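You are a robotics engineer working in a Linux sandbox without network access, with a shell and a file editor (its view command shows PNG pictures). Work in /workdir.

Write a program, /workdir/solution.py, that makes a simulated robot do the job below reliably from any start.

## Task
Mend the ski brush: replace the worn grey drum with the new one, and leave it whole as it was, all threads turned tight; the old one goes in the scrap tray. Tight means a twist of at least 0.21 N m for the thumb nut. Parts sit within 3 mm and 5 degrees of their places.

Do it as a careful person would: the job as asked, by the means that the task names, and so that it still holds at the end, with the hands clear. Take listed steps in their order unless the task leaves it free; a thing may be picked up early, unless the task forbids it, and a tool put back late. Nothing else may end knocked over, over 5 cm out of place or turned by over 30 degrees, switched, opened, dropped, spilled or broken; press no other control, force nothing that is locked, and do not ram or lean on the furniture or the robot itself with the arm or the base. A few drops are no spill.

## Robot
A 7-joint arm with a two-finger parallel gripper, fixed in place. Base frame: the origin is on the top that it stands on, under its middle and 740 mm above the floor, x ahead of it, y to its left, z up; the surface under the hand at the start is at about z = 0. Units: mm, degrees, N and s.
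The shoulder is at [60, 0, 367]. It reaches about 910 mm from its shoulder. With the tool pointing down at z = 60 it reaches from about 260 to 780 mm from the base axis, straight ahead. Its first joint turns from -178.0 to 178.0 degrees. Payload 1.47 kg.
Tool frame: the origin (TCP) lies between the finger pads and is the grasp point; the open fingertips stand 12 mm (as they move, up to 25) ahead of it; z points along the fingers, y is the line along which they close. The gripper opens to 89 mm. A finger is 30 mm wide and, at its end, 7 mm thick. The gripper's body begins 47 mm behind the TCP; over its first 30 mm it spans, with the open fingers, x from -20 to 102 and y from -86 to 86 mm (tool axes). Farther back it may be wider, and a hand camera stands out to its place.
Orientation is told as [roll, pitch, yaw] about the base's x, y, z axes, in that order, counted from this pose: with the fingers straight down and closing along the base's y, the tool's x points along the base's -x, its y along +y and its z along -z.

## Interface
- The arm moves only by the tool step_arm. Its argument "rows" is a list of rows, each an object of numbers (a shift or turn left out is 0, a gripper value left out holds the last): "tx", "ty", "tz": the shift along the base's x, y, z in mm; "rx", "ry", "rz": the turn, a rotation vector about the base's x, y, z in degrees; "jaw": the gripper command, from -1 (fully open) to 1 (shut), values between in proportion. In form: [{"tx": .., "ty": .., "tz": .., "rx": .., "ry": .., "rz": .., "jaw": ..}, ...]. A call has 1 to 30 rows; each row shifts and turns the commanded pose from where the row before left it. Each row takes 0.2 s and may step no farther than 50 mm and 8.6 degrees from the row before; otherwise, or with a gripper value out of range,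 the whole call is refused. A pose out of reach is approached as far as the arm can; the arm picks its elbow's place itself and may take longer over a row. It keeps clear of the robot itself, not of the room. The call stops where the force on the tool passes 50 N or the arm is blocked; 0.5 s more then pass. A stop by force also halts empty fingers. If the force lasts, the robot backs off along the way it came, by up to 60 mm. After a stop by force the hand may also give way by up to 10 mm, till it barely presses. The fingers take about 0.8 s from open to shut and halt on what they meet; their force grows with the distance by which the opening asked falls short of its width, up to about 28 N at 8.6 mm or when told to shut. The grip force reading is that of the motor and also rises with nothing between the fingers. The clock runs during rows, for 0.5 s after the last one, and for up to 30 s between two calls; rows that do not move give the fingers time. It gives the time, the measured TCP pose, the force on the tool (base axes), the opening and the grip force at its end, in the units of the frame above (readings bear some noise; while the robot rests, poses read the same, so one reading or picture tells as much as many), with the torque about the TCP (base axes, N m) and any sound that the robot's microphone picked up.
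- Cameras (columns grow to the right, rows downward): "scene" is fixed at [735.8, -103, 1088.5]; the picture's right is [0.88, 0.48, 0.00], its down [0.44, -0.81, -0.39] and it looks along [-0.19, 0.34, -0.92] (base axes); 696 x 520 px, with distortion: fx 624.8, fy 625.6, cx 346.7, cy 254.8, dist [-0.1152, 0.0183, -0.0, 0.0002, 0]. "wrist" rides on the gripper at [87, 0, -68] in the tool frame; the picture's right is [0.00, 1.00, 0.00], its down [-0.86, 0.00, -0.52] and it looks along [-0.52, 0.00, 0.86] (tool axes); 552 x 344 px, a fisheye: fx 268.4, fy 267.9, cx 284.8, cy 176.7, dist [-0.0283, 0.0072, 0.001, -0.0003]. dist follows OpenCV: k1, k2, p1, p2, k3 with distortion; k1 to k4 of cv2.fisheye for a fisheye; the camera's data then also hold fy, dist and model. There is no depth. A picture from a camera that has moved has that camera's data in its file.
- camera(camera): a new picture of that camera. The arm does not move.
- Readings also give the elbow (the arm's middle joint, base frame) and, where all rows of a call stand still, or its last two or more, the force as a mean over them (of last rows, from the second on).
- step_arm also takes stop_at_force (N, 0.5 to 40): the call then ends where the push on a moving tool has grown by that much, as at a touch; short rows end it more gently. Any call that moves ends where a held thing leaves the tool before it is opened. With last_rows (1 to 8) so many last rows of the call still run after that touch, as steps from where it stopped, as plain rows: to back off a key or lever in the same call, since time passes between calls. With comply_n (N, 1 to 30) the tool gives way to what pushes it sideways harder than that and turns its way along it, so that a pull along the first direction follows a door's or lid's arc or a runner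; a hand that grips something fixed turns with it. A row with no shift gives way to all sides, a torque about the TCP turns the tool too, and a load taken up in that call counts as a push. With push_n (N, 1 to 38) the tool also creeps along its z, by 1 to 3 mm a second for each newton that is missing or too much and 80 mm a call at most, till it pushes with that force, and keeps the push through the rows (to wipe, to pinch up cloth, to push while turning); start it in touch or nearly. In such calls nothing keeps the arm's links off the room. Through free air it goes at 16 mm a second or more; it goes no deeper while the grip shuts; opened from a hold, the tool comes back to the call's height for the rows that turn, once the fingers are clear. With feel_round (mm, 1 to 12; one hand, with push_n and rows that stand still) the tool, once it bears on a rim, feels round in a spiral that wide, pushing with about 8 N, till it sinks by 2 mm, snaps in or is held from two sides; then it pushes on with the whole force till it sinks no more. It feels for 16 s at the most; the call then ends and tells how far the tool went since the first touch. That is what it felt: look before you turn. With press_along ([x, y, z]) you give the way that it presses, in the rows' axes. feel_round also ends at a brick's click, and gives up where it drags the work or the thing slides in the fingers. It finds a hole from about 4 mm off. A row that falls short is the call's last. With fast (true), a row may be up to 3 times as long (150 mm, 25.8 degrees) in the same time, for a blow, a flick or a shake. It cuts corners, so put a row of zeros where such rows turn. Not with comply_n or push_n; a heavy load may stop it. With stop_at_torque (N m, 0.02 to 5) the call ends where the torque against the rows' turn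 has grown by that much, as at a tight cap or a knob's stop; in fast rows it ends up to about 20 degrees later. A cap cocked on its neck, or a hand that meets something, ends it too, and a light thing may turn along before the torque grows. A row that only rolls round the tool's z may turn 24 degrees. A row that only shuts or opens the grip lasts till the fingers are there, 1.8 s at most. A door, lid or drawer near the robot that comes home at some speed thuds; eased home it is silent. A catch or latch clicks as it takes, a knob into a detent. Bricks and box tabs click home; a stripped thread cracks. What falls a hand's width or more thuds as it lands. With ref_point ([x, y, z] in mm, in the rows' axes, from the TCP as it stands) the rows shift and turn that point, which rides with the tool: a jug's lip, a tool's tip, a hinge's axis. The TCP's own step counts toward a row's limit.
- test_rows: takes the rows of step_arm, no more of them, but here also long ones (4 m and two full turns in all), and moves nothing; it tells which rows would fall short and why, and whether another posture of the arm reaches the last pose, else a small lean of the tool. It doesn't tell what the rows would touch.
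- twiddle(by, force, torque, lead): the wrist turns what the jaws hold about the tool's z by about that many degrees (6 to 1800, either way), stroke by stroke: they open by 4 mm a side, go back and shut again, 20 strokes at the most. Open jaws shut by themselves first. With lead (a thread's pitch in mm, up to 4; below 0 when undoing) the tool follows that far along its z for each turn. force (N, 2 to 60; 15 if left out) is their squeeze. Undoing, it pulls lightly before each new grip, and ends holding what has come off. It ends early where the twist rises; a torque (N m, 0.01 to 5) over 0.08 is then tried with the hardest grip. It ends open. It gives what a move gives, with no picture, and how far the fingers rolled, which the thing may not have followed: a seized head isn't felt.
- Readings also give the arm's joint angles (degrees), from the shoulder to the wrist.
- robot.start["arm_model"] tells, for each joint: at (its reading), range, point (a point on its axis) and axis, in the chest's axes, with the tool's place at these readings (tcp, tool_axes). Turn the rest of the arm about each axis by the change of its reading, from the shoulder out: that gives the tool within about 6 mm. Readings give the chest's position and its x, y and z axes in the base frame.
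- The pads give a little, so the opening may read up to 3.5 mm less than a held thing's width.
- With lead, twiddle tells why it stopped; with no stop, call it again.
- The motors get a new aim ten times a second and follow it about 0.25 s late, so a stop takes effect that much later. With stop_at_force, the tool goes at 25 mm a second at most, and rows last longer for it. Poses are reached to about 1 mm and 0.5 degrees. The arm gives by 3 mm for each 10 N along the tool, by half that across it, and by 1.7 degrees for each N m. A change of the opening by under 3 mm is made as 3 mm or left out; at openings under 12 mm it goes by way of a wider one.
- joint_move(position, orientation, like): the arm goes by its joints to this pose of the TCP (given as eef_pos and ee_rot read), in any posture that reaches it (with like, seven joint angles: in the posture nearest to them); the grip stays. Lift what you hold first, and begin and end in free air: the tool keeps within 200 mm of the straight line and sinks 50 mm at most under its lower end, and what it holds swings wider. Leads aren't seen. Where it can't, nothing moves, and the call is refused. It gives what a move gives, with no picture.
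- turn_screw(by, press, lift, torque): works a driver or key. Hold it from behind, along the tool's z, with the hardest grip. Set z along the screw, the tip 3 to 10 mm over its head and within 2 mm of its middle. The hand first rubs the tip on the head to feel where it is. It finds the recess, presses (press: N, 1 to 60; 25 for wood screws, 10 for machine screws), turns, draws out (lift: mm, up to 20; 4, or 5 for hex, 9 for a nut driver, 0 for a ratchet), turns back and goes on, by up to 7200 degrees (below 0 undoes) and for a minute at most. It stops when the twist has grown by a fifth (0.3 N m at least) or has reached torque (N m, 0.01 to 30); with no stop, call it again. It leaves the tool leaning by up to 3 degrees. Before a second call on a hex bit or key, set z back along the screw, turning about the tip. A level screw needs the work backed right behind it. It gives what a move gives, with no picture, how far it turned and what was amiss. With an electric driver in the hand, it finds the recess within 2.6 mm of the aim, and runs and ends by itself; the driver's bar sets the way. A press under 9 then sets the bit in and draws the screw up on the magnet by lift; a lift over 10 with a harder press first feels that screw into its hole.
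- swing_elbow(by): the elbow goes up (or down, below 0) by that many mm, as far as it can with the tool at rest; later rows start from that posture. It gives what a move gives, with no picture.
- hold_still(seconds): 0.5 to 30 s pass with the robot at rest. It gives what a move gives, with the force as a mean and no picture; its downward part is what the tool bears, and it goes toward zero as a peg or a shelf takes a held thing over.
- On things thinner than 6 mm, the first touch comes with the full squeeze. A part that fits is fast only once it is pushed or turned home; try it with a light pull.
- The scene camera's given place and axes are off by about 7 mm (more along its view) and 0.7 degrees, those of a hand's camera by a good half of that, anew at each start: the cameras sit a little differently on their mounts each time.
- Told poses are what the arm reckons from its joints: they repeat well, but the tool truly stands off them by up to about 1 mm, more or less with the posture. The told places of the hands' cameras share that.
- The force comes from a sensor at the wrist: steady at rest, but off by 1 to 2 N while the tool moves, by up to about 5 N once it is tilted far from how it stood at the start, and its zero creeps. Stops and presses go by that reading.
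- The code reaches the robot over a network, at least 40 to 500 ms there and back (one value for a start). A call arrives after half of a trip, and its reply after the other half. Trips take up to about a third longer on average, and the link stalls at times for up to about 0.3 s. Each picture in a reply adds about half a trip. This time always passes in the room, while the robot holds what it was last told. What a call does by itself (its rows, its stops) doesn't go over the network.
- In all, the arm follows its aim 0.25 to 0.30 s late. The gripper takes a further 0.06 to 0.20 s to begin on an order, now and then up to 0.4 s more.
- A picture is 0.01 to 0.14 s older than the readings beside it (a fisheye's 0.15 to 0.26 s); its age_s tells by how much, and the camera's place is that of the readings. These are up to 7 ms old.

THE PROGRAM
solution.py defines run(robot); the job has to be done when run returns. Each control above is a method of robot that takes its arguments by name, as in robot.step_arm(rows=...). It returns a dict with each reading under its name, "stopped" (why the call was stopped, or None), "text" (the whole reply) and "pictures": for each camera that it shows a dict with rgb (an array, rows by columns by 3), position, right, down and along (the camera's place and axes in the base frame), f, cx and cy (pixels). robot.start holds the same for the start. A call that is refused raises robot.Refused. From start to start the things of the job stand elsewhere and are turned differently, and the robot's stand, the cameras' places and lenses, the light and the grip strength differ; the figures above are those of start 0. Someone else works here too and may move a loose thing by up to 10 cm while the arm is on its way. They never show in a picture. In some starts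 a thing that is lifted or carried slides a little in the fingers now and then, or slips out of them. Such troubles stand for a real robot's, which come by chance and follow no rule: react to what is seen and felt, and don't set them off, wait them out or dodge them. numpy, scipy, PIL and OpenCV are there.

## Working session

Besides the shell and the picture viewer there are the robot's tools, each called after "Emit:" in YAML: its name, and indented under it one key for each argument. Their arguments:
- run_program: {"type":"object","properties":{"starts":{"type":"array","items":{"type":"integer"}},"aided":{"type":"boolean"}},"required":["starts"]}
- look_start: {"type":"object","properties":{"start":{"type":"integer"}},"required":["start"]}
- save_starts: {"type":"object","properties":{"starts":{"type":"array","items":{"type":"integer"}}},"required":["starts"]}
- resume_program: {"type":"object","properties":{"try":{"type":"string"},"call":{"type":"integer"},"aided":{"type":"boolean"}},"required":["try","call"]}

Start 0 reads:
time_s: 0.0
eef_pos: [363.7, 145.0, 448.7]
ee_rot: [0.0, 0.0, 0.0]
wrist_force: [-0.1, 0.1, -0.3]
moment: [-0.01, -0.02, 0.0]
opening: 88.8
finger_force: 0.1
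joint angles: [69.1, -33.7, -31.2, 122.2, -16.7, 87.6, -136.9]
elbow: [40.8, -127.0, 636.3]
chest position: [0.1, -0.1, 366.9]
chest axes: [[1.0, 0.0, 0.0], [0.0, 1.0, 0.0], [0.0, 0.0, 1.0]]
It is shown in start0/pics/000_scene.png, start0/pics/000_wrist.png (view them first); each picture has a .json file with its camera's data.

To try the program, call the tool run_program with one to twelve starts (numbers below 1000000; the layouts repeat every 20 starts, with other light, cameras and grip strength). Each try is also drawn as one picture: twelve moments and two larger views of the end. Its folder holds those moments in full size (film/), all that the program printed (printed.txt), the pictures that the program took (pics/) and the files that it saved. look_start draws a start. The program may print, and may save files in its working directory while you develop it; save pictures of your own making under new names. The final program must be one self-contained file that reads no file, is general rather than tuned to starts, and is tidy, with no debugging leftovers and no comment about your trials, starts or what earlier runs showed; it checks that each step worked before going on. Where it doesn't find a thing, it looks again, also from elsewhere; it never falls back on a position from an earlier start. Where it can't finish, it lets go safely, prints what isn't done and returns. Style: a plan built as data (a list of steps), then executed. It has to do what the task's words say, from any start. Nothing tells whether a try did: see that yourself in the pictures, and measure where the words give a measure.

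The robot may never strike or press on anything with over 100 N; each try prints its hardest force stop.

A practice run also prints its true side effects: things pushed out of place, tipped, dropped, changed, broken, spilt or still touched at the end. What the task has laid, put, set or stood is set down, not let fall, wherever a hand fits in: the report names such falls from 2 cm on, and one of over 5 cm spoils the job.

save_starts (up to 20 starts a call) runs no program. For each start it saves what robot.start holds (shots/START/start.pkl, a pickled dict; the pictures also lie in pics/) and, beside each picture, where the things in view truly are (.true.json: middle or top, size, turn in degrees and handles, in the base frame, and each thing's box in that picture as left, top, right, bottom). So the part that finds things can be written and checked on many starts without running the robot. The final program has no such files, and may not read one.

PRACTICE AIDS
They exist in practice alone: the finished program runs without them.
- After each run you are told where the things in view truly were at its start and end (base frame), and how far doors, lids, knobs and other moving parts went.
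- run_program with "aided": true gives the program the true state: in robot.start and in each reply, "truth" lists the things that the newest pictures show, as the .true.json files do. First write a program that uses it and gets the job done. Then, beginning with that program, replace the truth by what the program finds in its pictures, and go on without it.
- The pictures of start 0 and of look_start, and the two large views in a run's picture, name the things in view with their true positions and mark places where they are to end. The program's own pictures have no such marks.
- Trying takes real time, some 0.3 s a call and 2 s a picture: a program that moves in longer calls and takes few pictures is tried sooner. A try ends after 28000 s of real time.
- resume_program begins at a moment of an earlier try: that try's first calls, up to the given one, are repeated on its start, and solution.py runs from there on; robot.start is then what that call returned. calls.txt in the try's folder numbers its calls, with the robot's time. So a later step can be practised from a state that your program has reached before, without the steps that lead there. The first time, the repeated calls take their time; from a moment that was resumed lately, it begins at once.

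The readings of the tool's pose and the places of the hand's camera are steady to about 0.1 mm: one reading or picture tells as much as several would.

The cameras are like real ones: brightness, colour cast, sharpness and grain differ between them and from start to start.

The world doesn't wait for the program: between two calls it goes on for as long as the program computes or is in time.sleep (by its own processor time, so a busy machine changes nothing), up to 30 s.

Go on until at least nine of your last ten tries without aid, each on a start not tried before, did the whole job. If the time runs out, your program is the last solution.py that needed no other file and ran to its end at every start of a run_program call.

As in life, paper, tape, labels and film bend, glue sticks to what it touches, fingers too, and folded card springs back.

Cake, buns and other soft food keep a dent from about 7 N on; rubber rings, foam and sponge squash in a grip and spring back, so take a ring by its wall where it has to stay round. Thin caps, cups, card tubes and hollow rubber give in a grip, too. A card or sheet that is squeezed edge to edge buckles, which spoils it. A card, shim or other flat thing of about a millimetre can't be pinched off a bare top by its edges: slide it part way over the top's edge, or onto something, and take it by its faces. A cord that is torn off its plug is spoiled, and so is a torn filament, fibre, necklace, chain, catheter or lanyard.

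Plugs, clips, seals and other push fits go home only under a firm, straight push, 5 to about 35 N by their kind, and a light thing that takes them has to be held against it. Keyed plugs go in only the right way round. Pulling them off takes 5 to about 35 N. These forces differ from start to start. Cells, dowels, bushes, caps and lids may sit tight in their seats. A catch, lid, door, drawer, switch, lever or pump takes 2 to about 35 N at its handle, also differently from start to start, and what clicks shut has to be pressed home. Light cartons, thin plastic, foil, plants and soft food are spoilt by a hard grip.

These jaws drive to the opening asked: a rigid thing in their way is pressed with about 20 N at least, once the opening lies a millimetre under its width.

```bash
cd /workdir && ls -laR . | head -50 && cat start0/pics/*.json; nproc; python3 -V; free -g
```

```text
.:
total 16
drwxr-xr-x  4 agent agent 4096 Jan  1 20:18 .
drwxr-xr-x 22 root  root  4096 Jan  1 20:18 ..
drwxr-xr-x  2 agent agent 4096 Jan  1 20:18 pics
drwxr-xr-x  3 agent agent 4096 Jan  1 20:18 start0

./pics:
total 8
drwxr-xr-x 2 agent agent 4096 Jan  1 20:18 .
drwxr-xr-x 4 agent agent 4096 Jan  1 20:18 ..

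./start0:
total 12
drwxr-xr-x 3 agent agent 4096 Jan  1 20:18 .
drwxr-xr-x 4 agent agent 4096 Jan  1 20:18 ..
drwxr-xr-x 2 agent agent 4096 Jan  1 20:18 pics

./start0/pics:
total 768
drwxr-xr-x 2 agent agent   4096 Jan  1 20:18 .
drwxr-xr-x 3 agent agent   4096 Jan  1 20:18 ..
-rw-r--r-- 1 agent agent    270 Jan  1  1970 000_scene.json
-rw-r--r-- 1 agent agent 505454 Jan  1  1970 000_scene.png
-rw-r--r-- 1 agent agent    266 Jan  1  1970 000_wrist.json
-rw-r--r-- 1 agent agent 260090 Jan  1  1970 000_wrist.png
{"position": [735.8, -103.0, 1088.5], "right": [0.8794, 0.4761, 0.0], "down": [0.4385, -0.81, -0.3894], "along": [-0.1854, 0.3424, -0.9211], "f": 624.8, "cx": 346.7, "cy": 254.8, "fy": 625.6, "dist": [-0.1152, 0.0183, -0.0, 0.0002, 0], "model": "radial", "age_s": 0.038}{"position": [277.6, 144.9, 515.8], "right": [-0.0008, 1.0, -0.0004], "down": [0.8556, 0.001, 0.5177], "along": [0.5177, 0.0001, -0.8556], "f": 268.4, "cx": 284.8, "cy": 176.7, "fy": 267.9, "dist": [-0.0283, 0.0072, 0.001, -0.0003], "model": "fisheye", "age_s": 0.2}2
Python 3.13.15
               total        used        free      shared  buff/cache   available
Mem:               3           0           3           0           0           3
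Swap:              0           0           0
```

View /workdir/start0/pics/000_scene.png

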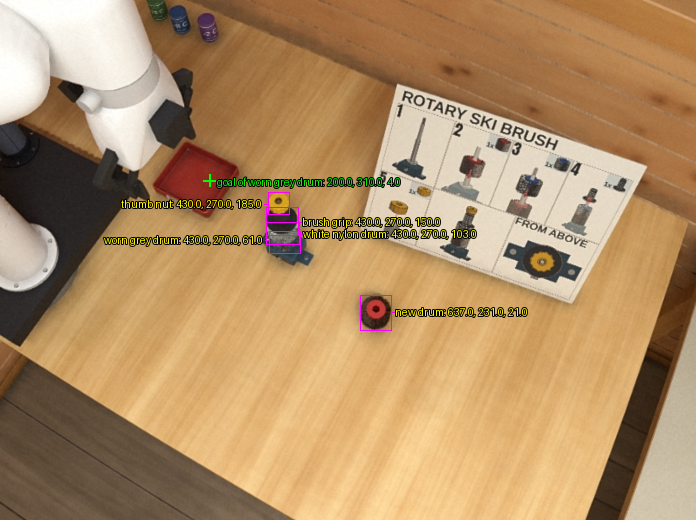

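View /workdir/start0/pics/000_wrist.png

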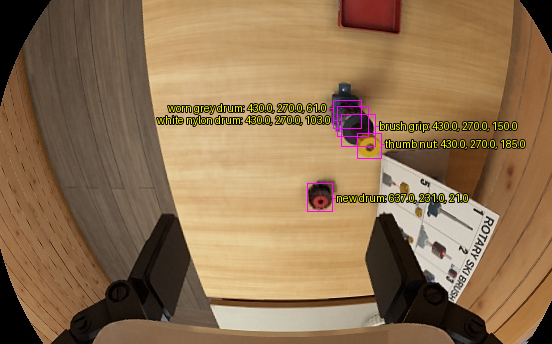

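Emit:
save_starts:
  starts: [0,1,2,3,4,5,6,7,8,9,10,11,12,13,14,15,16,17,18,19]

```text
shots/0: start.pkl, pics/000_scene.true.json, pics/000_wrist.true.json
shots/1: start.pkl, pics/000_scene.true.json, pics/000_wrist.true.json
shots/2: start.pkl, pics/000_scene.true.json, pics/000_wrist.true.json
shots/3: start.pkl, pics/000_scene.true.json, pics/000_wrist.true.json
shots/4: start.pkl, pics/000_scene.true.json, pics/000_wrist.true.json
shots/5: start.pkl, pics/000_scene.true.json, pics/000_wrist.true.json
shots/6: start.pkl, pics/000_scene.true.json, pics/000_wrist.true.json
shots/7: start.pkl, pics/000_scene.true.json, pics/000_wrist.true.json
shots/8: start.pkl, pics/000_scene.true.json, pics/000_wrist.true.json
shots/9: start.pkl, pics/000_scene.true.json, pics/000_wrist.true.json
shots/10: start.pkl, pics/000_scene.true.json, pics/000_wrist.true.json
shots/11: start.pkl, pics/000_scene.true.json, pics/000_wrist.true.json
shots/12: start.pkl, pics/000_scene.true.json, pics/000_wrist.true.json
shots/13: start.pkl, pics/000_scene.true.json, pics/000_wrist.true.json
shots/14: start.pkl, pics/000_scene.true.json, pics/000_wrist.true.json
shots/15: start.pkl, pics/000_scene.true.json, pics/000_wrist.true.json
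shots/16: start.pkl, pics/000_scene.true.json, pics/000_wrist.true.json
shots/17: start.pkl, pics/000_scene.true.json, pics/000_wrist.true.json
shots/18: start.pkl, pics/000_scene.true.json, pics/000_wrist.true.json
shots/19: start.pkl, pics/000_scene.true.json, pics/000_wrist.true.json
```

```bash
cd /workdir && ls -R shots | head -30; ls pics | head; cat shots/0/pics/*.true.json 2>/dev/null || find shots/0 -name '*.true.json' | xargs cat
```

```text
shots:
0
1
10
11
12
13
14
15
16
17
18
19
2
3
4
5
6
7
8
9

shots/0:
pics
start.pkl

shots/0/pics:
000_scene.json
000_scene.png
000_scene.true.json
{"time_s": 0.0, "things": [{"name": "new drum", "centre": [637.0, 231.0, 21.0], "size": [55.0, 55.0, 42.0], "yaw": 143.0, "tilt": 0, "foot_top_z": [0.0, 42.0], "box": [360, 295, 391, 330]}, {"name": "white nylon drum", "centre": [430.0, 270.0, 103.0], "size": [55.0, 55.0, 42.0], "yaw": 0.0, "tilt": 0, "foot_top_z": [82.0, 124.0], "box": [266, 222, 299, 244]}, {"name": "brush grip", "centre": [430.0, 270.0, 150.0], "size": [54.0, 54.0, 52.0], "yaw": 0.0, "tilt": 0, "foot_top_z": [124.0, 176.0], "box": [266, 207, 298, 235]}, {"name": "thumb nut", "centre": [430.0, 270.0, 185.0], "size": [32.0, 32.0, 18.0], "yaw": 0.0, "tilt": 0, "foot_top_z": [176.0, 194.0], "box": [268, 192, 289, 214]}, {"name": "worn grey drum", "centre": [430.0, 270.0, 61.0], "size": [55.0, 55.0, 42.0], "yaw": 0.0, "tilt": 0, "foot_top_z": [40.0, 82.0], "box": [269, 231, 300, 253]}, {"name": "roto scrap", "top": [200.0, 310.0, 4.0], "size": [116.0, 106.0], "yaw": 0.0}]}{"time_s": 0.0, "things": [{"name": "new drum", "centre": [637.0, 231.0, 21.0], "size": [55.0, 55.0, 42.0], "yaw": 143.0, "tilt": 0, "foot_top_z": [0.0, 42.0], "box": [307, 183, 332, 211]}, {"name": "white nylon drum", "centre": [430.0, 270.0, 103.0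], "size": [55.0, 55.0, 42.0], "yaw": 0.0, "tilt": 0, "foot_top_z": [82.0, 124.0], "box": [337, 106, 368, 136]}, {"name": "brush grip", "centre": [430.0, 270.0, 150.0], "size": [54.0, 54.0, 52.0], "yaw": 0.0, "tilt": 0, "foot_top_z": [124.0, 176.0], "box": [341, 114, 375, 146]}, {"name": "thumb nut", "centre": [430.0, 270.0, 185.0], "size": [32.0, 32.0, 18.0], "yaw": 0.0, "tilt": 0, "foot_top_z": [176.0, 194.0], "box": [357, 133, 381, 158]}, {"name": "worn grey drum", "centre": [430.0, 270.0, 61.0], "size": [55.0, 55.0, 42.0], "yaw": 0.0, "tilt": 0, "foot_top_z": [40.0, 82.0], "box": [333, 100, 361, 128]}, {"name": "roto scrap", "top": [200.0, 310.0, 4.0], "size": [116.0, 106.0], "yaw": 0.0}]}
```

```bash
cd /workdir && python3 -c "
import json,glob,pickle
for s in range(20):
    d={}
    for c in ['scene','wrist']:
        for t in json.load(open(f'shots/{s}/pics/000_{c}.true.json'))['things']:
            d[t['name']]=t
    st=pickle.load(open(f'shots/{s}/start.pkl','rb'))
    print(s, st['eef_pos'], st['ee_rot'], st['pictures']['scene']['position'])
    for k,t in d.items():
        print('    ',k,t.get('centre',t.get('top')),t['size'],t['yaw'])
"
python3 -c "
import pickle
st=pickle.load(open('/workdir/shots/0/start.pkl','rb'))
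for k,v in st.items():
    if k!='pictures': print(k,':',v)
print({k:(v if k!='rgb' else v.shape) for k,v in st['pictures']['wrist'].items()})
"
```

```text
0 [363.7, 145.0, 448.7] [0.0, 0.0, 0.0] [ 735.8 -103.  1088.5]
     new drum [637.0, 231.0, 21.0] [55.0, 55.0, 42.0] 143.0
     white nylon drum [430.0, 270.0, 103.0] [55.0, 55.0, 42.0] 0.0
     brush grip [430.0, 270.0, 150.0] [54.0, 54.0, 52.0] 0.0
     thumb nut [430.0, 270.0, 185.0] [32.0, 32.0, 18.0] 0.0
     worn grey drum [430.0, 270.0, 61.0] [55.0, 55.0, 42.0] 0.0
     roto scrap [200.0, 310.0, 4.0] [116.0, 106.0] 0.0
1 [437.3, -85.4, 398.7] [0.0, 0.0, -0.1] [ 577.5 -109.6 1018.3]
     new drum [649.0, 279.0, 21.0] [55.0, 55.0, 42.0] -140.0
     white nylon drum [480.0, 270.0, 103.0] [55.0, 55.0, 42.0] 0.0
     brush grip [480.0, 270.0, 150.0] [54.0, 54.0, 52.0] 0.0
     thumb nut [480.0, 270.0, 185.0] [32.0, 32.0, 18.0] 0.0
     worn grey drum [480.0, 270.0, 61.0] [55.0, 55.0, 42.0] 0.0
     roto scrap [250.0, 310.0, 4.0] [116.0, 106.0] 0.0
2 [417.2, 60.1, 411.6] [0.0, 0.0, -0.1] [ 902.8 -405.1  711.1]
     new drum [606.0, 101.0, 21.0] [55.0, 55.0, 42.0] -95.0
     white nylon drum [480.0, 270.0, 103.0] [55.0, 55.0, 42.0] 0.0
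     brush grip [480.0, 270.0, 150.0] [54.0, 54.0, 52.0] 0.0
     thumb nut [480.0, 270.0, 185.0] [32.0, 32.0, 18.0] 0.0
     worn grey drum [480.0, 270.0, 61.0] [55.0, 55.0, 42.0] 0.0
     roto scrap [250.0, 310.0, 4.0] [116.0, 106.0] 0.0
3 [398.8, 31.7, 464.8] [0.1, 0.0, -0.1] [1122.8 -277.8 1165.5]
     new drum [611.0, 233.0, 21.0] [55.0, 55.0, 42.0] 139.0
     white nylon drum [480.0, 120.0, 103.0] [55.0, 55.0, 42.0] 0.0
     brush grip [480.0, 120.0, 150.0] [54.0, 54.0, 52.0] 0.0
     thumb nut [480.0, 120.0, 185.0] [32.0, 32.0, 18.0] 0.0
     worn grey drum [480.0, 120.0, 61.0] [55.0, 55.0, 42.0] 0.0
     roto scrap [250.0, 160.0, 4.0] [116.0, 106.0] 0.0
4 [391.6, 6.5, 404.8] [-0.1, 0.0, 0.0] [ 218.2 -114.5 1053.9]
     new drum [283.0, 172.0, 21.0] [55.0, 55.0, 42.0] -175.0
     white nylon drum [380.0, 270.0, 103.0] [55.0, 55.0, 42.0] 0.0
     brush grip [380.0, 270.0, 150.0] [54.0, 54.0, 52.0] 0.0
     thumb nut [380.0, 270.0, 185.0] [32.0, 32.0, 18.0] 0.0
     worn grey drum [380.0, 270.0, 61.0] [55.0, 55.0, 42.0] 0.0
     roto scrap [150.0, 310.0, 4.0] [116.0, 106.0] 0.0
5 [376.2, 96.3, 381.9] [0.0, 0.0, 0.0] [ 684.  -771.1  821.9]
     new drum [511.0, -263.0, 21.0] [55.0, 55.0, 42.0] 107.0
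     white nylon drum [460.0, -148.0, 103.0] [55.0, 55.0, 42.0] -45.0
     brush grip [460.0, -148.0, 150.0] [54.0, 54.0, 52.0] -45.0
     thumb nut [460.0, -148.0, 185.0] [32.0, 32.0, 18.0] -45.0
     worn grey drum [460.0, -148.0, 61.0] [55.0, 55.0, 42.0] -45.0
     roto scrap [325.0, 43.0, 4.0] [116.0, 106.0] -45.0
     scrap tray [325.0, 43.0, 13.0] [130.0, 120.0, 26.0] -45.0
6 [442.0, -5.3, 467.2] [0.3, 0.1, 0.0] [ 897.8 -297.9  738.2]
     new drum [499.0, 123.0, 21.0] [55.0, 55.0, 42.0] -99.0
     white nylon drum [380.0, 270.0, 103.0] [55.0, 55.0, 42.0] 0.0
     brush grip [380.0, 270.0, 150.0] [54.0, 54.0, 52.0] 0.0
     thumb nut [380.0, 270.0, 185.0] [32.0, 32.0, 18.0] 0.0
     worn grey drum [380.0, 270.0, 61.0] [55.0, 55.0, 42.0] 0.0
     roto scrap [150.0, 310.0, 4.0] [116.0, 106.0] 0.0
7 [200.7, 312.3, 392.2] [0.0, 0.0, 0.1] [1134.4 -197.3  835.8]
     new drum [533.0, 136.0, 21.0] [55.0, 55.0, 42.0] -95.0
     white nylon drum [430.0, 120.0, 103.0] [55.0, 55.0, 42.0] 0.0
     brush grip [430.0, 120.0, 150.0] [54.0, 54.0, 52.0] 0.0
     thumb nut [430.0, 120.0, 185.0] [32.0, 32.0, 18.0] 0.0
     worn grey drum [430.0, 120.0, 61.0] [55.0, 55.0, 42.0] 0.0
     roto scrap [200.0, 160.0, 4.0] [116.0, 106.0] 0.0
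     scrap tray [200.0, 160.0, 13.0] [130.0, 120.0, 26.0] 0.0
     purple grip wax tin [10.0, 490.0, 28.0] [38.0, 36.0, 55.0] 54.0
8 [385.1, 71.4, 391.1] [0.0, 0.0, 0.1] [ 244.  -425.  1023.1]
     new drum [623.0, -299.0, 21.0] [55.0, 55.0, 42.0] -169.0
     white nylon drum [424.0, -113.0, 103.0] [55.0, 55.0, 42.0] -45.0
     brush grip [424.0, -113.0, 150.0] [54.0, 54.0, 52.0] -45.0
     thumb nut [424.0, -113.0, 185.0] [32.0, 32.0, 18.0] -45.0
     worn grey drum [424.0, -113.0, 61.0] [55.0, 55.0, 42.0] -45.0
     roto scrap [290.0, 78.0, 4.0] [116.0, 106.0] -45.0
     scrap tray [290.0, 78.0, 13.0] [130.0, 120.0, 26.0] -45.0
     leaflet [617.0, -28.0, 133.0] [420.0, 193.0, 265.0] -37.0
9 [393.1, 263.9, 418.4] [0.0, 0.0, 0.0] [ 331.9 -342.8 1366.8]
     new drum [567.0, 86.0, 21.0] [55.0, 55.0, 42.0] -170.0
     white nylon drum [480.0, 170.0, 103.0] [55.0, 55.0, 42.0] 0.0
     brush grip [480.0, 170.0, 150.0] [54.0, 54.0, 52.0] 0.0
     thumb nut [480.0, 170.0, 185.0] [32.0, 32.0, 18.0] 0.0
     worn grey drum [480.0, 170.0, 61.0] [55.0, 55.0, 42.0] 0.0
     roto scrap [250.0, 210.0, 4.0] [116.0, 106.0] 0.0
     leaflet [543.0, 462.0, 133.0] [420.0, 193.0, 265.0] 0.0
     scrap tray [250.0, 210.0, 13.0] [130.0, 120.0, 26.0] 0.0
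10 [359.4, 48.8, 424.5] [0.2, -0.1, 0.1] [ 524.3 -139.8 1070.8]
     new drum [398.0, 326.0, 21.0] [55.0, 55.0, 42.0] -126.0
     white nylon drum [430.0, 220.0, 103.0] [55.0, 55.0, 42.0] 0.0
     brush grip [430.0, 220.0, 150.0] [54.0, 54.0, 52.0] 0.0
     thumb nut [430.0, 220.0, 185.0] [32.0, 32.0, 18.0] 0.0
     worn grey drum [430.0, 220.0, 61.0] [55.0, 55.0, 42.0] 0.0
     roto scrap [200.0, 260.0, 4.0] [116.0, 106.0] 0.0
11 [196.8, 324.0, 431.1] [-0.1, 0.0, 0.0] [ 281.5 -210.  1422.1]
     new drum [517.0, 118.0, 21.0] [55.0, 55.0, 42.0] -113.0
     white nylon drum [380.0, 270.0, 103.0] [55.0, 55.0, 42.0] 0.0
     brush grip [380.0, 270.0, 150.0] [54.0, 54.0, 52.0] 0.0
     thumb nut [380.0, 270.0, 185.0] [32.0, 32.0, 18.0] 0.0
     worn grey drum [380.0, 270.0, 61.0] [55.0, 55.0, 42.0] 0.0
     roto scrap [150.0, 310.0, 4.0] [116.0, 106.0] 0.0
     scrap tray [150.0, 310.0, 13.0] [130.0, 120.0, 26.0] 0.0
12 [322.1, 359.6, 455.8] [0.0, 0.0, 0.0] [ 564.5 -281.9 1081.2]
     new drum [395.0, -11.0, 21.0] [55.0, 55.0, 42.0] 168.0
     white nylon drum [480.0, 170.0, 103.0] [55.0, 55.0, 42.0] 0.0
     brush grip [480.0, 170.0, 150.0] [54.0, 54.0, 52.0] 0.0
     thumb nut [480.0, 170.0, 185.0] [32.0, 32.0, 18.0] 0.0
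     worn grey drum [480.0, 170.0, 61.0] [55.0, 55.0, 42.0] 0.0
     roto scrap [250.0, 210.0, 4.0] [116.0, 106.0] 0.0
13 [399.6, 23.4, 412.9] [0.0, 0.0, 0.0] [  45.4  -87.1 1318.8]
     new drum [576.0, 220.0, 21.0] [55.0, 55.0, 42.0] -98.0
     white nylon drum [430.0, 270.0, 103.0] [55.0, 55.0, 42.0] 0.0
     brush grip [430.0, 270.0, 150.0] [54.0, 54.0, 52.0] 0.0
     thumb nut [430.0, 270.0, 185.0] [32.0, 32.0, 18.0] 0.0
     worn grey drum [430.0, 270.0, 61.0] [55.0, 55.0, 42.0] 0.0
     roto scrap [200.0, 310.0, 4.0] [116.0, 106.0] 0.0
14 [382.8, 80.0, 383.9] [0.0, 0.0, 0.0] [ 993.2 -370.5 1231.6]
     new drum [586.0, 73.0, 21.0] [55.0, 55.0, 42.0] 89.0
     white nylon drum [480.0, 220.0, 103.0] [55.0, 55.0, 42.0] 0.0
     brush grip [480.0, 220.0, 150.0] [54.0, 54.0, 52.0] 0.0
     thumb nut [480.0, 220.0, 185.0] [32.0, 32.0, 18.0] 0.0
     worn grey drum [480.0, 220.0, 61.0] [55.0, 55.0, 42.0] 0.0
     roto scrap [250.0, 260.0, 4.0] [116.0, 106.0] 0.0
     scrap tray [250.0, 260.0, 13.0] [130.0, 120.0, 26.0] 0.0
15 [164.9, 433.7, 384.0] [0.0, 0.0, 0.0] [1154.8 -359.1 1034.7]
     new drum [528.0, 122.0, 21.0] [55.0, 55.0, 42.0] -54.0
     white nylon drum [430.0, 220.0, 103.0] [55.0, 55.0, 42.0] 0.0
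     brush grip [430.0, 220.0, 150.0] [54.0, 54.0, 52.0] 0.0
     thumb nut [430.0, 220.0, 185.0] [32.0, 32.0, 18.0] 0.0
     worn grey drum [430.0, 220.0, 61.0] [55.0, 55.0, 42.0] 0.0
     roto scrap [200.0, 260.0, 4.0] [116.0, 106.0] 0.0
     scrap tray [200.0, 260.0, 13.0] [130.0, 120.0, 26.0] 0.0
     purple grip wax tin [10.0, 590.0, 28.0] [38.0, 36.0, 55.0] 54.0
     blue grip wax tin [-60.0, 580.0, 28.0] [38.0, 36.0, 55.0] 41.0
16 [371.9, 117.0, 385.9] [0.0, 0.0, 0.0] [ 461.4 -742.5  946. ]
     new drum [579.0, -205.0, 21.0] [55.0, 55.0, 42.0] 40.0
     white nylon drum [460.0, -148.0, 103.0] [55.0, 55.0, 42.0] -45.0
     brush grip [460.0, -148.0, 150.0] [54.0, 54.0, 52.0] -45.0
     thumb nut [460.0, -148.0, 185.0] [32.0, 32.0, 18.0] -45.0
     worn grey drum [460.0, -148.0, 61.0] [55.0, 55.0, 42.0] -45.0
     roto scrap [325.0, 43.0, 4.0] [116.0, 106.0] -45.0
     scrap tray [325.0, 43.0, 13.0] [130.0, 120.0, 26.0] -45.0
17 [-38.9, -493.2, 468.6] [0.0, 0.1, 0.0] [-380.5 -892.7  838.5]
     new drum [129.0, -271.0, 21.0] [55.0, 55.0, 42.0] 0.0
     white nylon drum [170.0, -380.0, 103.0] [55.0, 55.0, 42.0] -90.0
     brush grip [170.0, -380.0, 150.0] [54.0, 54.0, 52.0] -90.0
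     thumb nut [170.0, -380.0, 185.0] [32.0, 32.0, 18.0] -90.0
     worn grey drum [170.0, -380.0, 61.0] [55.0, 55.0, 42.0] -90.0
     roto scrap [210.0, -150.0, 4.0] [116.0, 106.0] -90.0
18 [264.1, 425.4, 441.0] [0.0, 0.0, 0.0] [1370.6 -419.9  950.5]
     new drum [462.0, 22.0, 21.0] [55.0, 55.0, 42.0] 158.0
     white nylon drum [480.0, 170.0, 103.0] [55.0, 55.0, 42.0] 0.0
     brush grip [480.0, 170.0, 150.0] [54.0, 54.0, 52.0] 0.0
     thumb nut [480.0, 170.0, 185.0] [32.0, 32.0, 18.0] 0.0
     worn grey drum [480.0, 170.0, 61.0] [55.0, 55.0, 42.0] 0.0
     roto scrap [250.0, 210.0, 4.0] [116.0, 106.0] 0.0
19 [106.9, 449.0, 422.3] [-0.1, 0.0, 0.0] [ 899.1  503.5 1223.7]
     new drum [88.0, 408.0, 21.0] [55.0, 55.0, 42.0] -37.0
     white nylon drum [184.0, 424.0, 103.0] [55.0, 55.0, 42.0] 45.0
     brush grip [184.0, 424.0, 150.0] [54.0, 54.0, 52.0] 45.0
     thumb nut [184.0, 424.0, 185.0] [32.0, 32.0, 18.0] 45.0
     worn grey drum [184.0, 424.0, 61.0] [55.0, 55.0, 42.0] 45.0
     roto scrap [-7.0, 290.0, 4.0] [116.0, 106.0] 45.0
     leaflet [94.0, 717.0, 133.0] [420.0, 193.0, 265.0] 42.0
stopped : None
text : time_s: 0.0
eef_pos: [363.7, 145.0, 448.7]
ee_rot: [0.0, 0.0, 0.0]
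wrist_force: [-0.1, 0.1, -0.3]
moment: [-0.01, -0.02, 0.0]
opening: 88.8
finger_force: 0.1
joint angles: [69.1, -33.7, -31.2, 122.2, -16.7, 87.6, -136.9]
elbow: [40.8, -127.0, 636.3]
chest position: [0.1, -0.1, 366.9]
chest axes: [[1.0, 0.0, 0.0], [0.0, 1.0, 0.0], [0.0, 0.0, 1.0]]
time_s : 0.0
eef_pos : [363.7, 145.0, 448.7]
ee_rot : [0.0, 0.0, 0.0]
wrist_force : [-0.1, 0.1, -0.3]
moment : [-0.01, -0.02, 0.0]
opening : 88.8
finger_force : 0.1
joint angles : [69.1, -33.7, -31.2, 122.2, -16.7, 87.6, -136.9]
elbow : [40.8, -127.0, 636.3]
chest position : [0.1, -0.1, 366.9]
chest axes : [[1.0, 0.0, 0.0], [0.0, 1.0, 0.0], [0.0, 0.0, 1.0]]
arm_model : {'at': [69.09, -33.67, -31.16, 122.16, -16.71, 87.62, -136.92], 'range': [[-175.0, 175.0], [-116.0, 118.0], [-175.0, 175.0], [-3.0, 181.0], [-175.0, 175.0], [-95.0, 178.0], [-175.0, 175.0]], 'point': [[60.0, 0.0, 0.0], [60.0, 0.0, 0.0], [2.0, -151.7, 243.9], [40.7, -126.5, 268.8], [308.1, 93.1, 328.8], [308.1, 93.1, 328.8], [363.7, 145.0, 231.8]], 'axis': [[0.0, 0.0, 1.0], [-0.9341, 0.357, 0.0], [-0.1979, -0.5179, 0.8323], [-0.6456, 0.7078, 0.2869], [0.7298, 0.6824, -0.0415], [-0.683, 0.7304, -0.0003], [0.0003, -0.0001, -1.0]], 'slides': [False, False, False, False, False, False, False], 'tcp': [363.7, 145.0, 82.0], 'tool_axes': [[-1.0, 0.0, -0.0003], [0.0, 1.0, -0.0001], [0.0003, -0.0001, -1.0]]}
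{'position': array([277.6, 144.9, 515.8]), 'right': array([-8.e-04,  1.e+00, -4.e-04]), 'down': array([0.8556, 0.001 , 0.5177]), 'along': array([ 5.177e-01,  1.000e-04, -8.556e-01]), 'f': 268.4, 'cx': 284.8, 'cy': 176.7, 'fy': 267.9, 'dist': array([-0.0283,  0.0072,  0.001 , -0.0003]), 'model': 'fisheye', 'age_s': 0.2, 'rgb': (344, 552, 3)}
```

```bash
cd /workdir && mkdir -p v && python3 -c "
import pickle, numpy as np
from PIL import Image
for cam in ['scene','wrist']:
  for part in range(2 if cam=='wrist' else 4):
    n=10 if cam=='wrist' else 5
    ims=[pickle.load(open(f'shots/{s}/start.pkl','rb'))['pictures'][cam]['rgb'] for s in range(part*n,part*n+n)]
    print([i.shape for i in ims])
    h=max(i.shape[0] for i in ims); w=max(i.shape[1] for i in ims)
    cols=3
    rows=(n+cols-1)//cols
    M=np.zeros((h*rows,w*cols,3),np.uint8)
    for k,i in enumerate(ims): M[(k//cols)*h:(k//cols)*h+i.shape[0],(k%cols)*w:(k%cols)*w+i.shape[1]]=i
    Image.fromarray(M).save(f'v/{cam}{part}.png')
"
```

```text
[(520, 696, 3), (520, 696, 3), (520, 696, 3), (520, 696, 3), (520, 696, 3)]
[(520, 696, 3), (520, 696, 3), (520, 696, 3), (520, 696, 3), (520, 696, 3)]
[(520, 696, 3), (520, 696, 3), (520, 696, 3), (520, 696, 3), (520, 696, 3)]
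[(520, 696, 3), (520, 696, 3), (520, 696, 3), (520, 696, 3), (520, 696, 3)]
[(344, 552, 3), (344, 552, 3), (344, 552, 3), (344, 552, 3), (344, 552, 3), (344, 552, 3), (344, 552, 3), (344, 552, 3), (344, 552, 3), (344, 552, 3)]
[(344, 552, 3), (344, 552, 3), (344, 552, 3), (344, 552, 3), (344, 552, 3), (344, 552, 3), (344, 552, 3), (344, 552, 3), (344, 552, 3), (344, 552, 3)]
```

View /workdir/v/scene0.png

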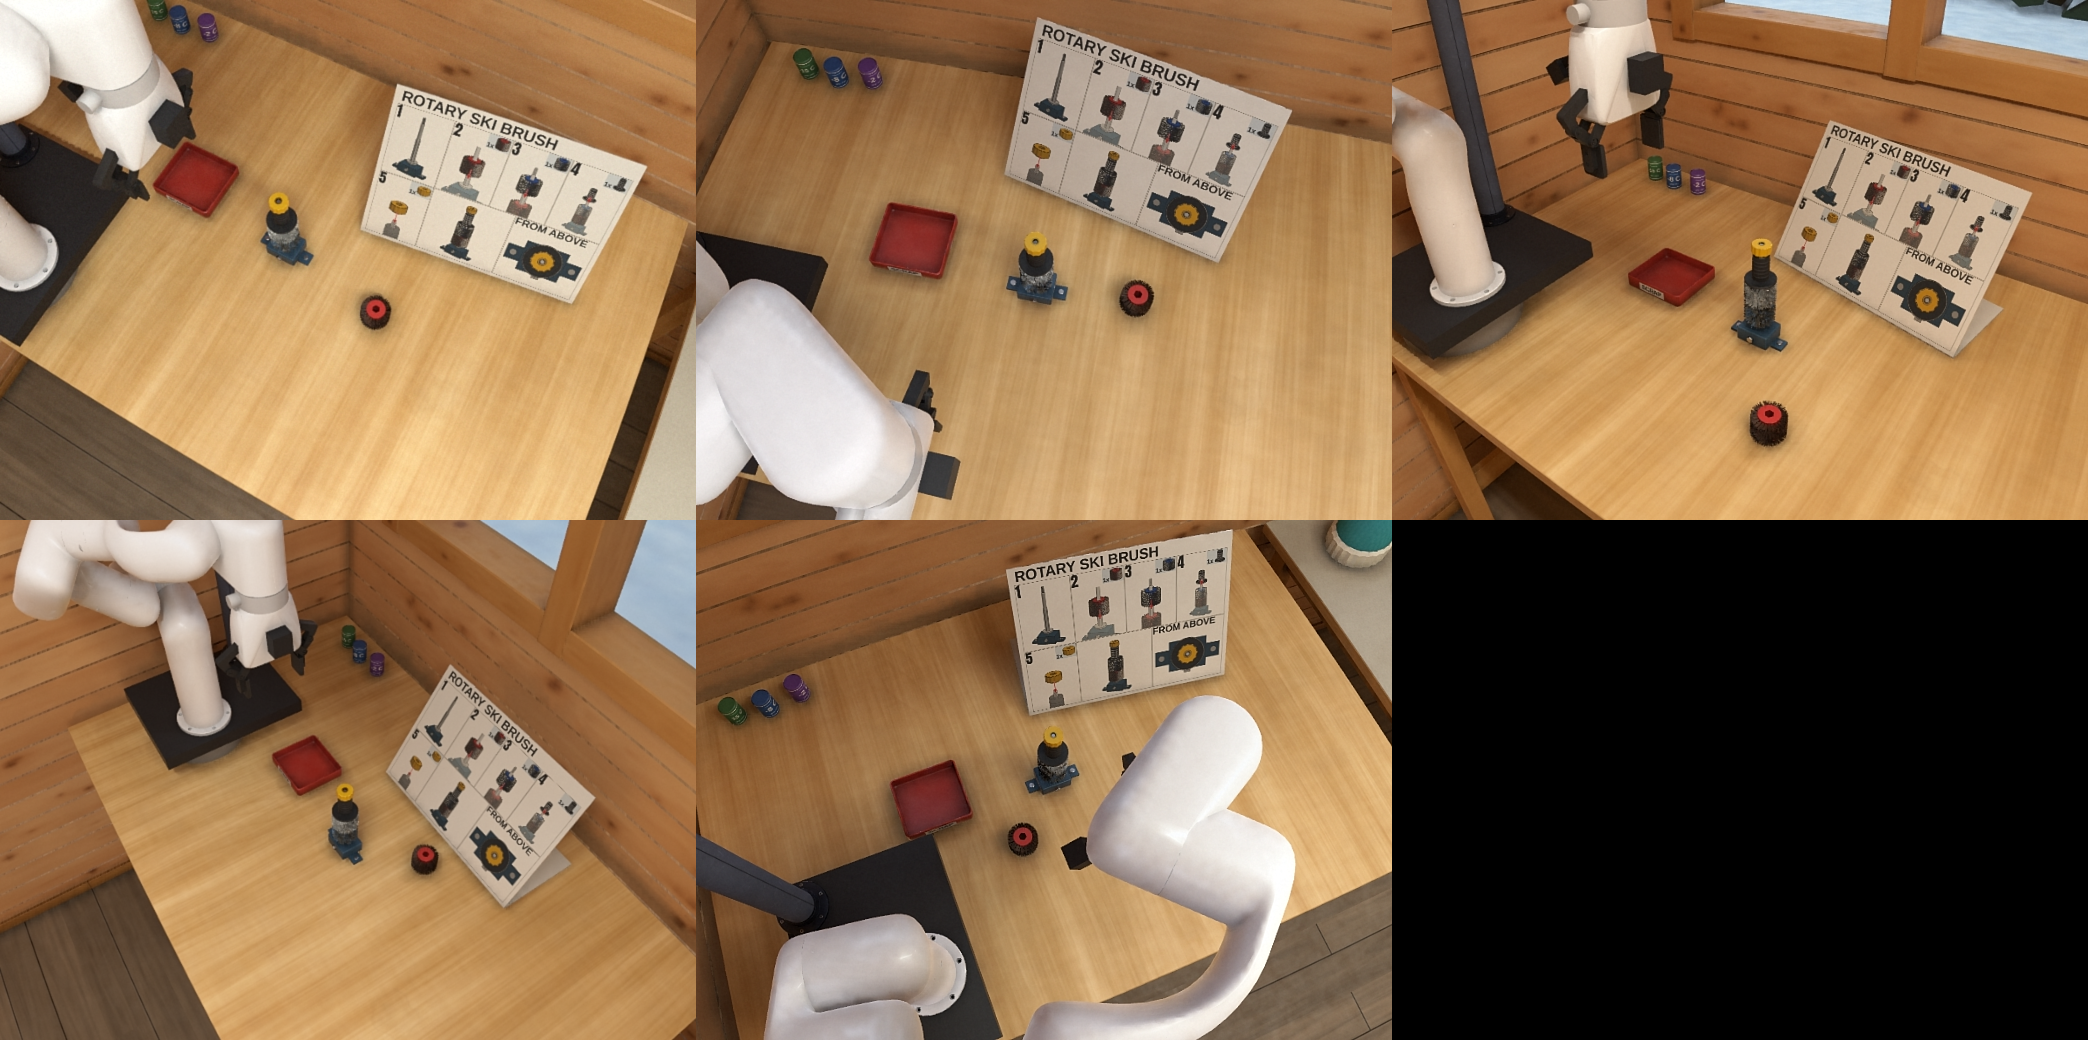

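```bash
cd /workdir && python3 -c "
import pickle, numpy as np
from PIL import Image
a=Image.fromarray(pickle.load(open('shots/1/start.pkl','rb'))['pictures']['scene']['rgb']).crop((290,10,610,330)).resize((1120,1120),Image.LANCZOS)
b=Image.fromarray(pickle.load(open('shots/2/start.pkl','rb'))['pictures']['scene']['rgb']).crop((310,225,430,455)).resize((584,1120),Image.LANCZOS)
M=Image.new('RGB',(1704,1120)); M.paste(a,(0,0)); M.paste(b,(1120,0)); M.save('v/z.png')
"
```

```text
(no output)
```

View /workdir/v/z.png

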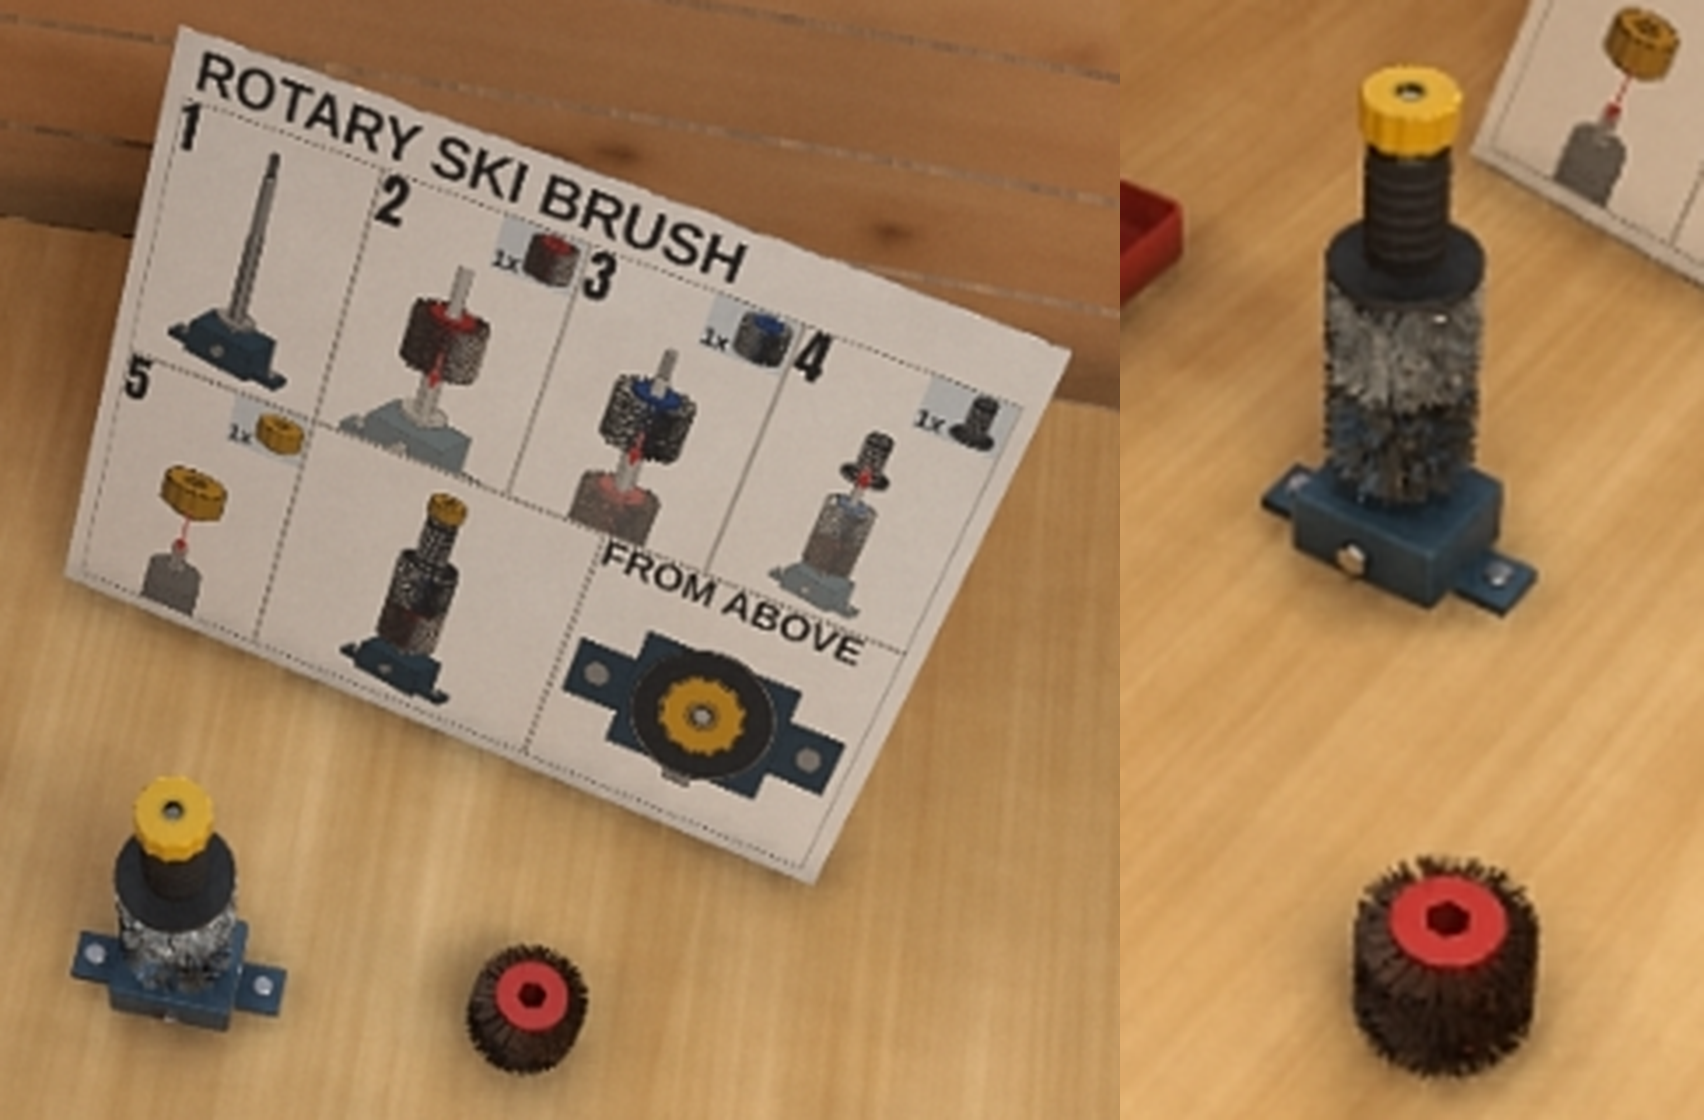

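```bash
cd /workdir && python3 -c "
import pickle, numpy as np
from PIL import Image
ss=[5,8,17,19,10,7]
ims=[pickle.load(open(f'shots/{s}/start.pkl','rb'))['pictures']['scene']['rgb'] for s in ss]
M=np.vstack([np.hstack(ims[:3]),np.hstack(ims[3:])])
Image.fromarray(M).resize((1566,780),Image.LANCZOS).save('v/z.png')
for s in range(20):
    st=pickle.load(open(f'shots/{s}/start.pkl','rb'))
    w=st['pictures']['wrist']
    print(s,st['joint angles'],st['chest position'],st['arm_model']['point'][0],w['f'],w['cx'],w['cy'],np.round(w['position']-st['eef_pos'],1), st['opening'])
"
```

```text
0 [69.1, -33.7, -31.2, 122.2, -16.7, 87.6, -136.9] [0.1, -0.1, 366.9] [60.0, 0.0, 0.0] 268.4 284.8 176.7 [-86.1  -0.1  67.1] 88.8
1 [-42.6, -20.1, 25.5, 123.2, 8.8, 75.2, 159.3] [-0.0, 0.1, 367.1] [60.0, 0.0, 0.0] 268.4 284.8 176.7 [-86.    0.1  66.9] 88.8
2 [83.0, -45.5, -51.1, 122.9, -33.7, 89.7, -137.8] [-0.0, -0.1, 366.9] [60.0, 0.0, 0.0] 268.4 284.8 176.7 [-86.1   0.   67.4] 88.7
3 [79.3, -47.4, -45.1, 116.9, -31.8, 99.0, -140.4] [0.1, -0.0, 367.0] [60.0, 0.0, 0.0] 268.4 284.8 176.7 [-86.1   0.1  67.2] 88.8
4 [82.0, -60.3, -49.1, 127.2, -41.7, 98.9, -135.5] [0.0, 0.1, 366.9] [60.0, 0.0, 0.0] 268.4 284.8 176.7 [-85.8   0.   67.3] 88.8
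5 [56.9, -35.0, -31.4, 134.3, -17.9, 77.2, -145.6] [0.2, 0.1, 366.9] [60.0, 0.0, 0.0] 268.4 284.8 176.7 [-86.1   0.   67.1] 88.9
6 [79.4, -41.9, -52.9, 109.9, -32.1, 97.1, -149.6] [0.1, -0.1, 367.0] [60.0, 0.0, 0.0] 268.4 284.8 176.7 [-86.   -0.4  67.3] 88.8
7 [54.3, -27.1, 9.4, 131.5, 4.4, 75.2, -118.5] [-0.0, -0.1, 366.8] [60.0, 0.0, 0.0] 268.4 284.8 176.7 [-86.1   0.1  67.2] 88.8
8 [78.2, -48.0, -46.4, 130.9, -32.6, 87.1, -135.1] [-0.1, -0.1, 367.1] [60.0, 0.0, 0.0] 268.4 284.8 176.7 [-85.8  -0.1  67.2] 88.8
9 [39.1, -10.6, -0.7, 113.3, -0.1, 77.4, -141.5] [-0.0, 0.1, 367.2] [60.0, 0.0, 0.0] 268.4 284.8 176.7 [-86.1  -0.1  66.9] 88.9
10 [72.6, -51.7, -39.7, 129.6, -30.0, 93.8, -137.1] [-0.0, 0.1, 367.1] [60.0, 0.0, 0.0] 268.4 284.8 176.7 [-86.3  -0.3  66.8] 88.7
11 [60.2, -24.7, 5.5, 123.6, 2.3, 81.1, -115.2] [0.1, -0.1, 367.0] [60.0, 0.0, 0.0] 268.4 284.8 176.7 [-85.9   0.1  67.2] 88.8
12 [43.4, -6.5, 9.7, 102.8, 1.1, 83.5, -127.0] [-0.1, -0.2, 366.9] [60.0, 0.0, 0.0] 268.4 284.8 176.7 [-86.1  -0.3  67.1] 88.7
13 [77.7, -51.2, -48.3, 125.7, -35.6, 93.2, -139.7] [-0.1, 0.1, 366.9] [60.0, 0.0, 0.0] 268.4 284.8 176.7 [-86.3   0.   67.4] 88.8
14 [68.9, -41.1, -41.4, 132.8, -26.0, 81.3, -140.5] [-0.0, -0.0, 366.9] [60.0, 0.0, 0.0] 268.4 284.8 176.7 [-85.7  -0.2  67.1] 88.8
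15 [69.1, -6.2, 7.0, 114.4, 0.8, 71.8, -104.3] [0.2, -0.2, 367.0] [60.0, 0.0, 0.0] 268.4 284.8 176.7 [-86.   -0.1  67.1] 88.8
16 [72.5, -39.4, -39.4, 132.8, -24.1, 80.5, -135.7] [-0.0, 0.1, 367.2] [60.0, 0.0, 0.0] 268.4 284.8 176.7 [-86.    0.1  67. ] 88.8
17 [-100.1, 5.7, -1.3, 86.9, 0.0, 87.4, 78.7] [-0.0, -0.0, 366.8] [60.0, 0.0, 0.0] 268.4 284.8 176.7 [-86.1  -0.2  67.2] 88.8
18 [57.2, -1.3, 7.1, 99.7, 0.2, 81.6, -115.8] [-0.0, 0.0, 366.9] [60.0, 0.0, 0.0] 268.4 284.8 176.7 [-86.1   0.3  67.2] 88.8
19 [76.6, -5.5, 7.1, 107.3, 0.7, 78.2, -96.5] [0.0, 0.0, 367.0] [60.0, 0.0, 0.0] 268.4 284.8 176.7 [-86.    0.2  66.8] 88.8
```

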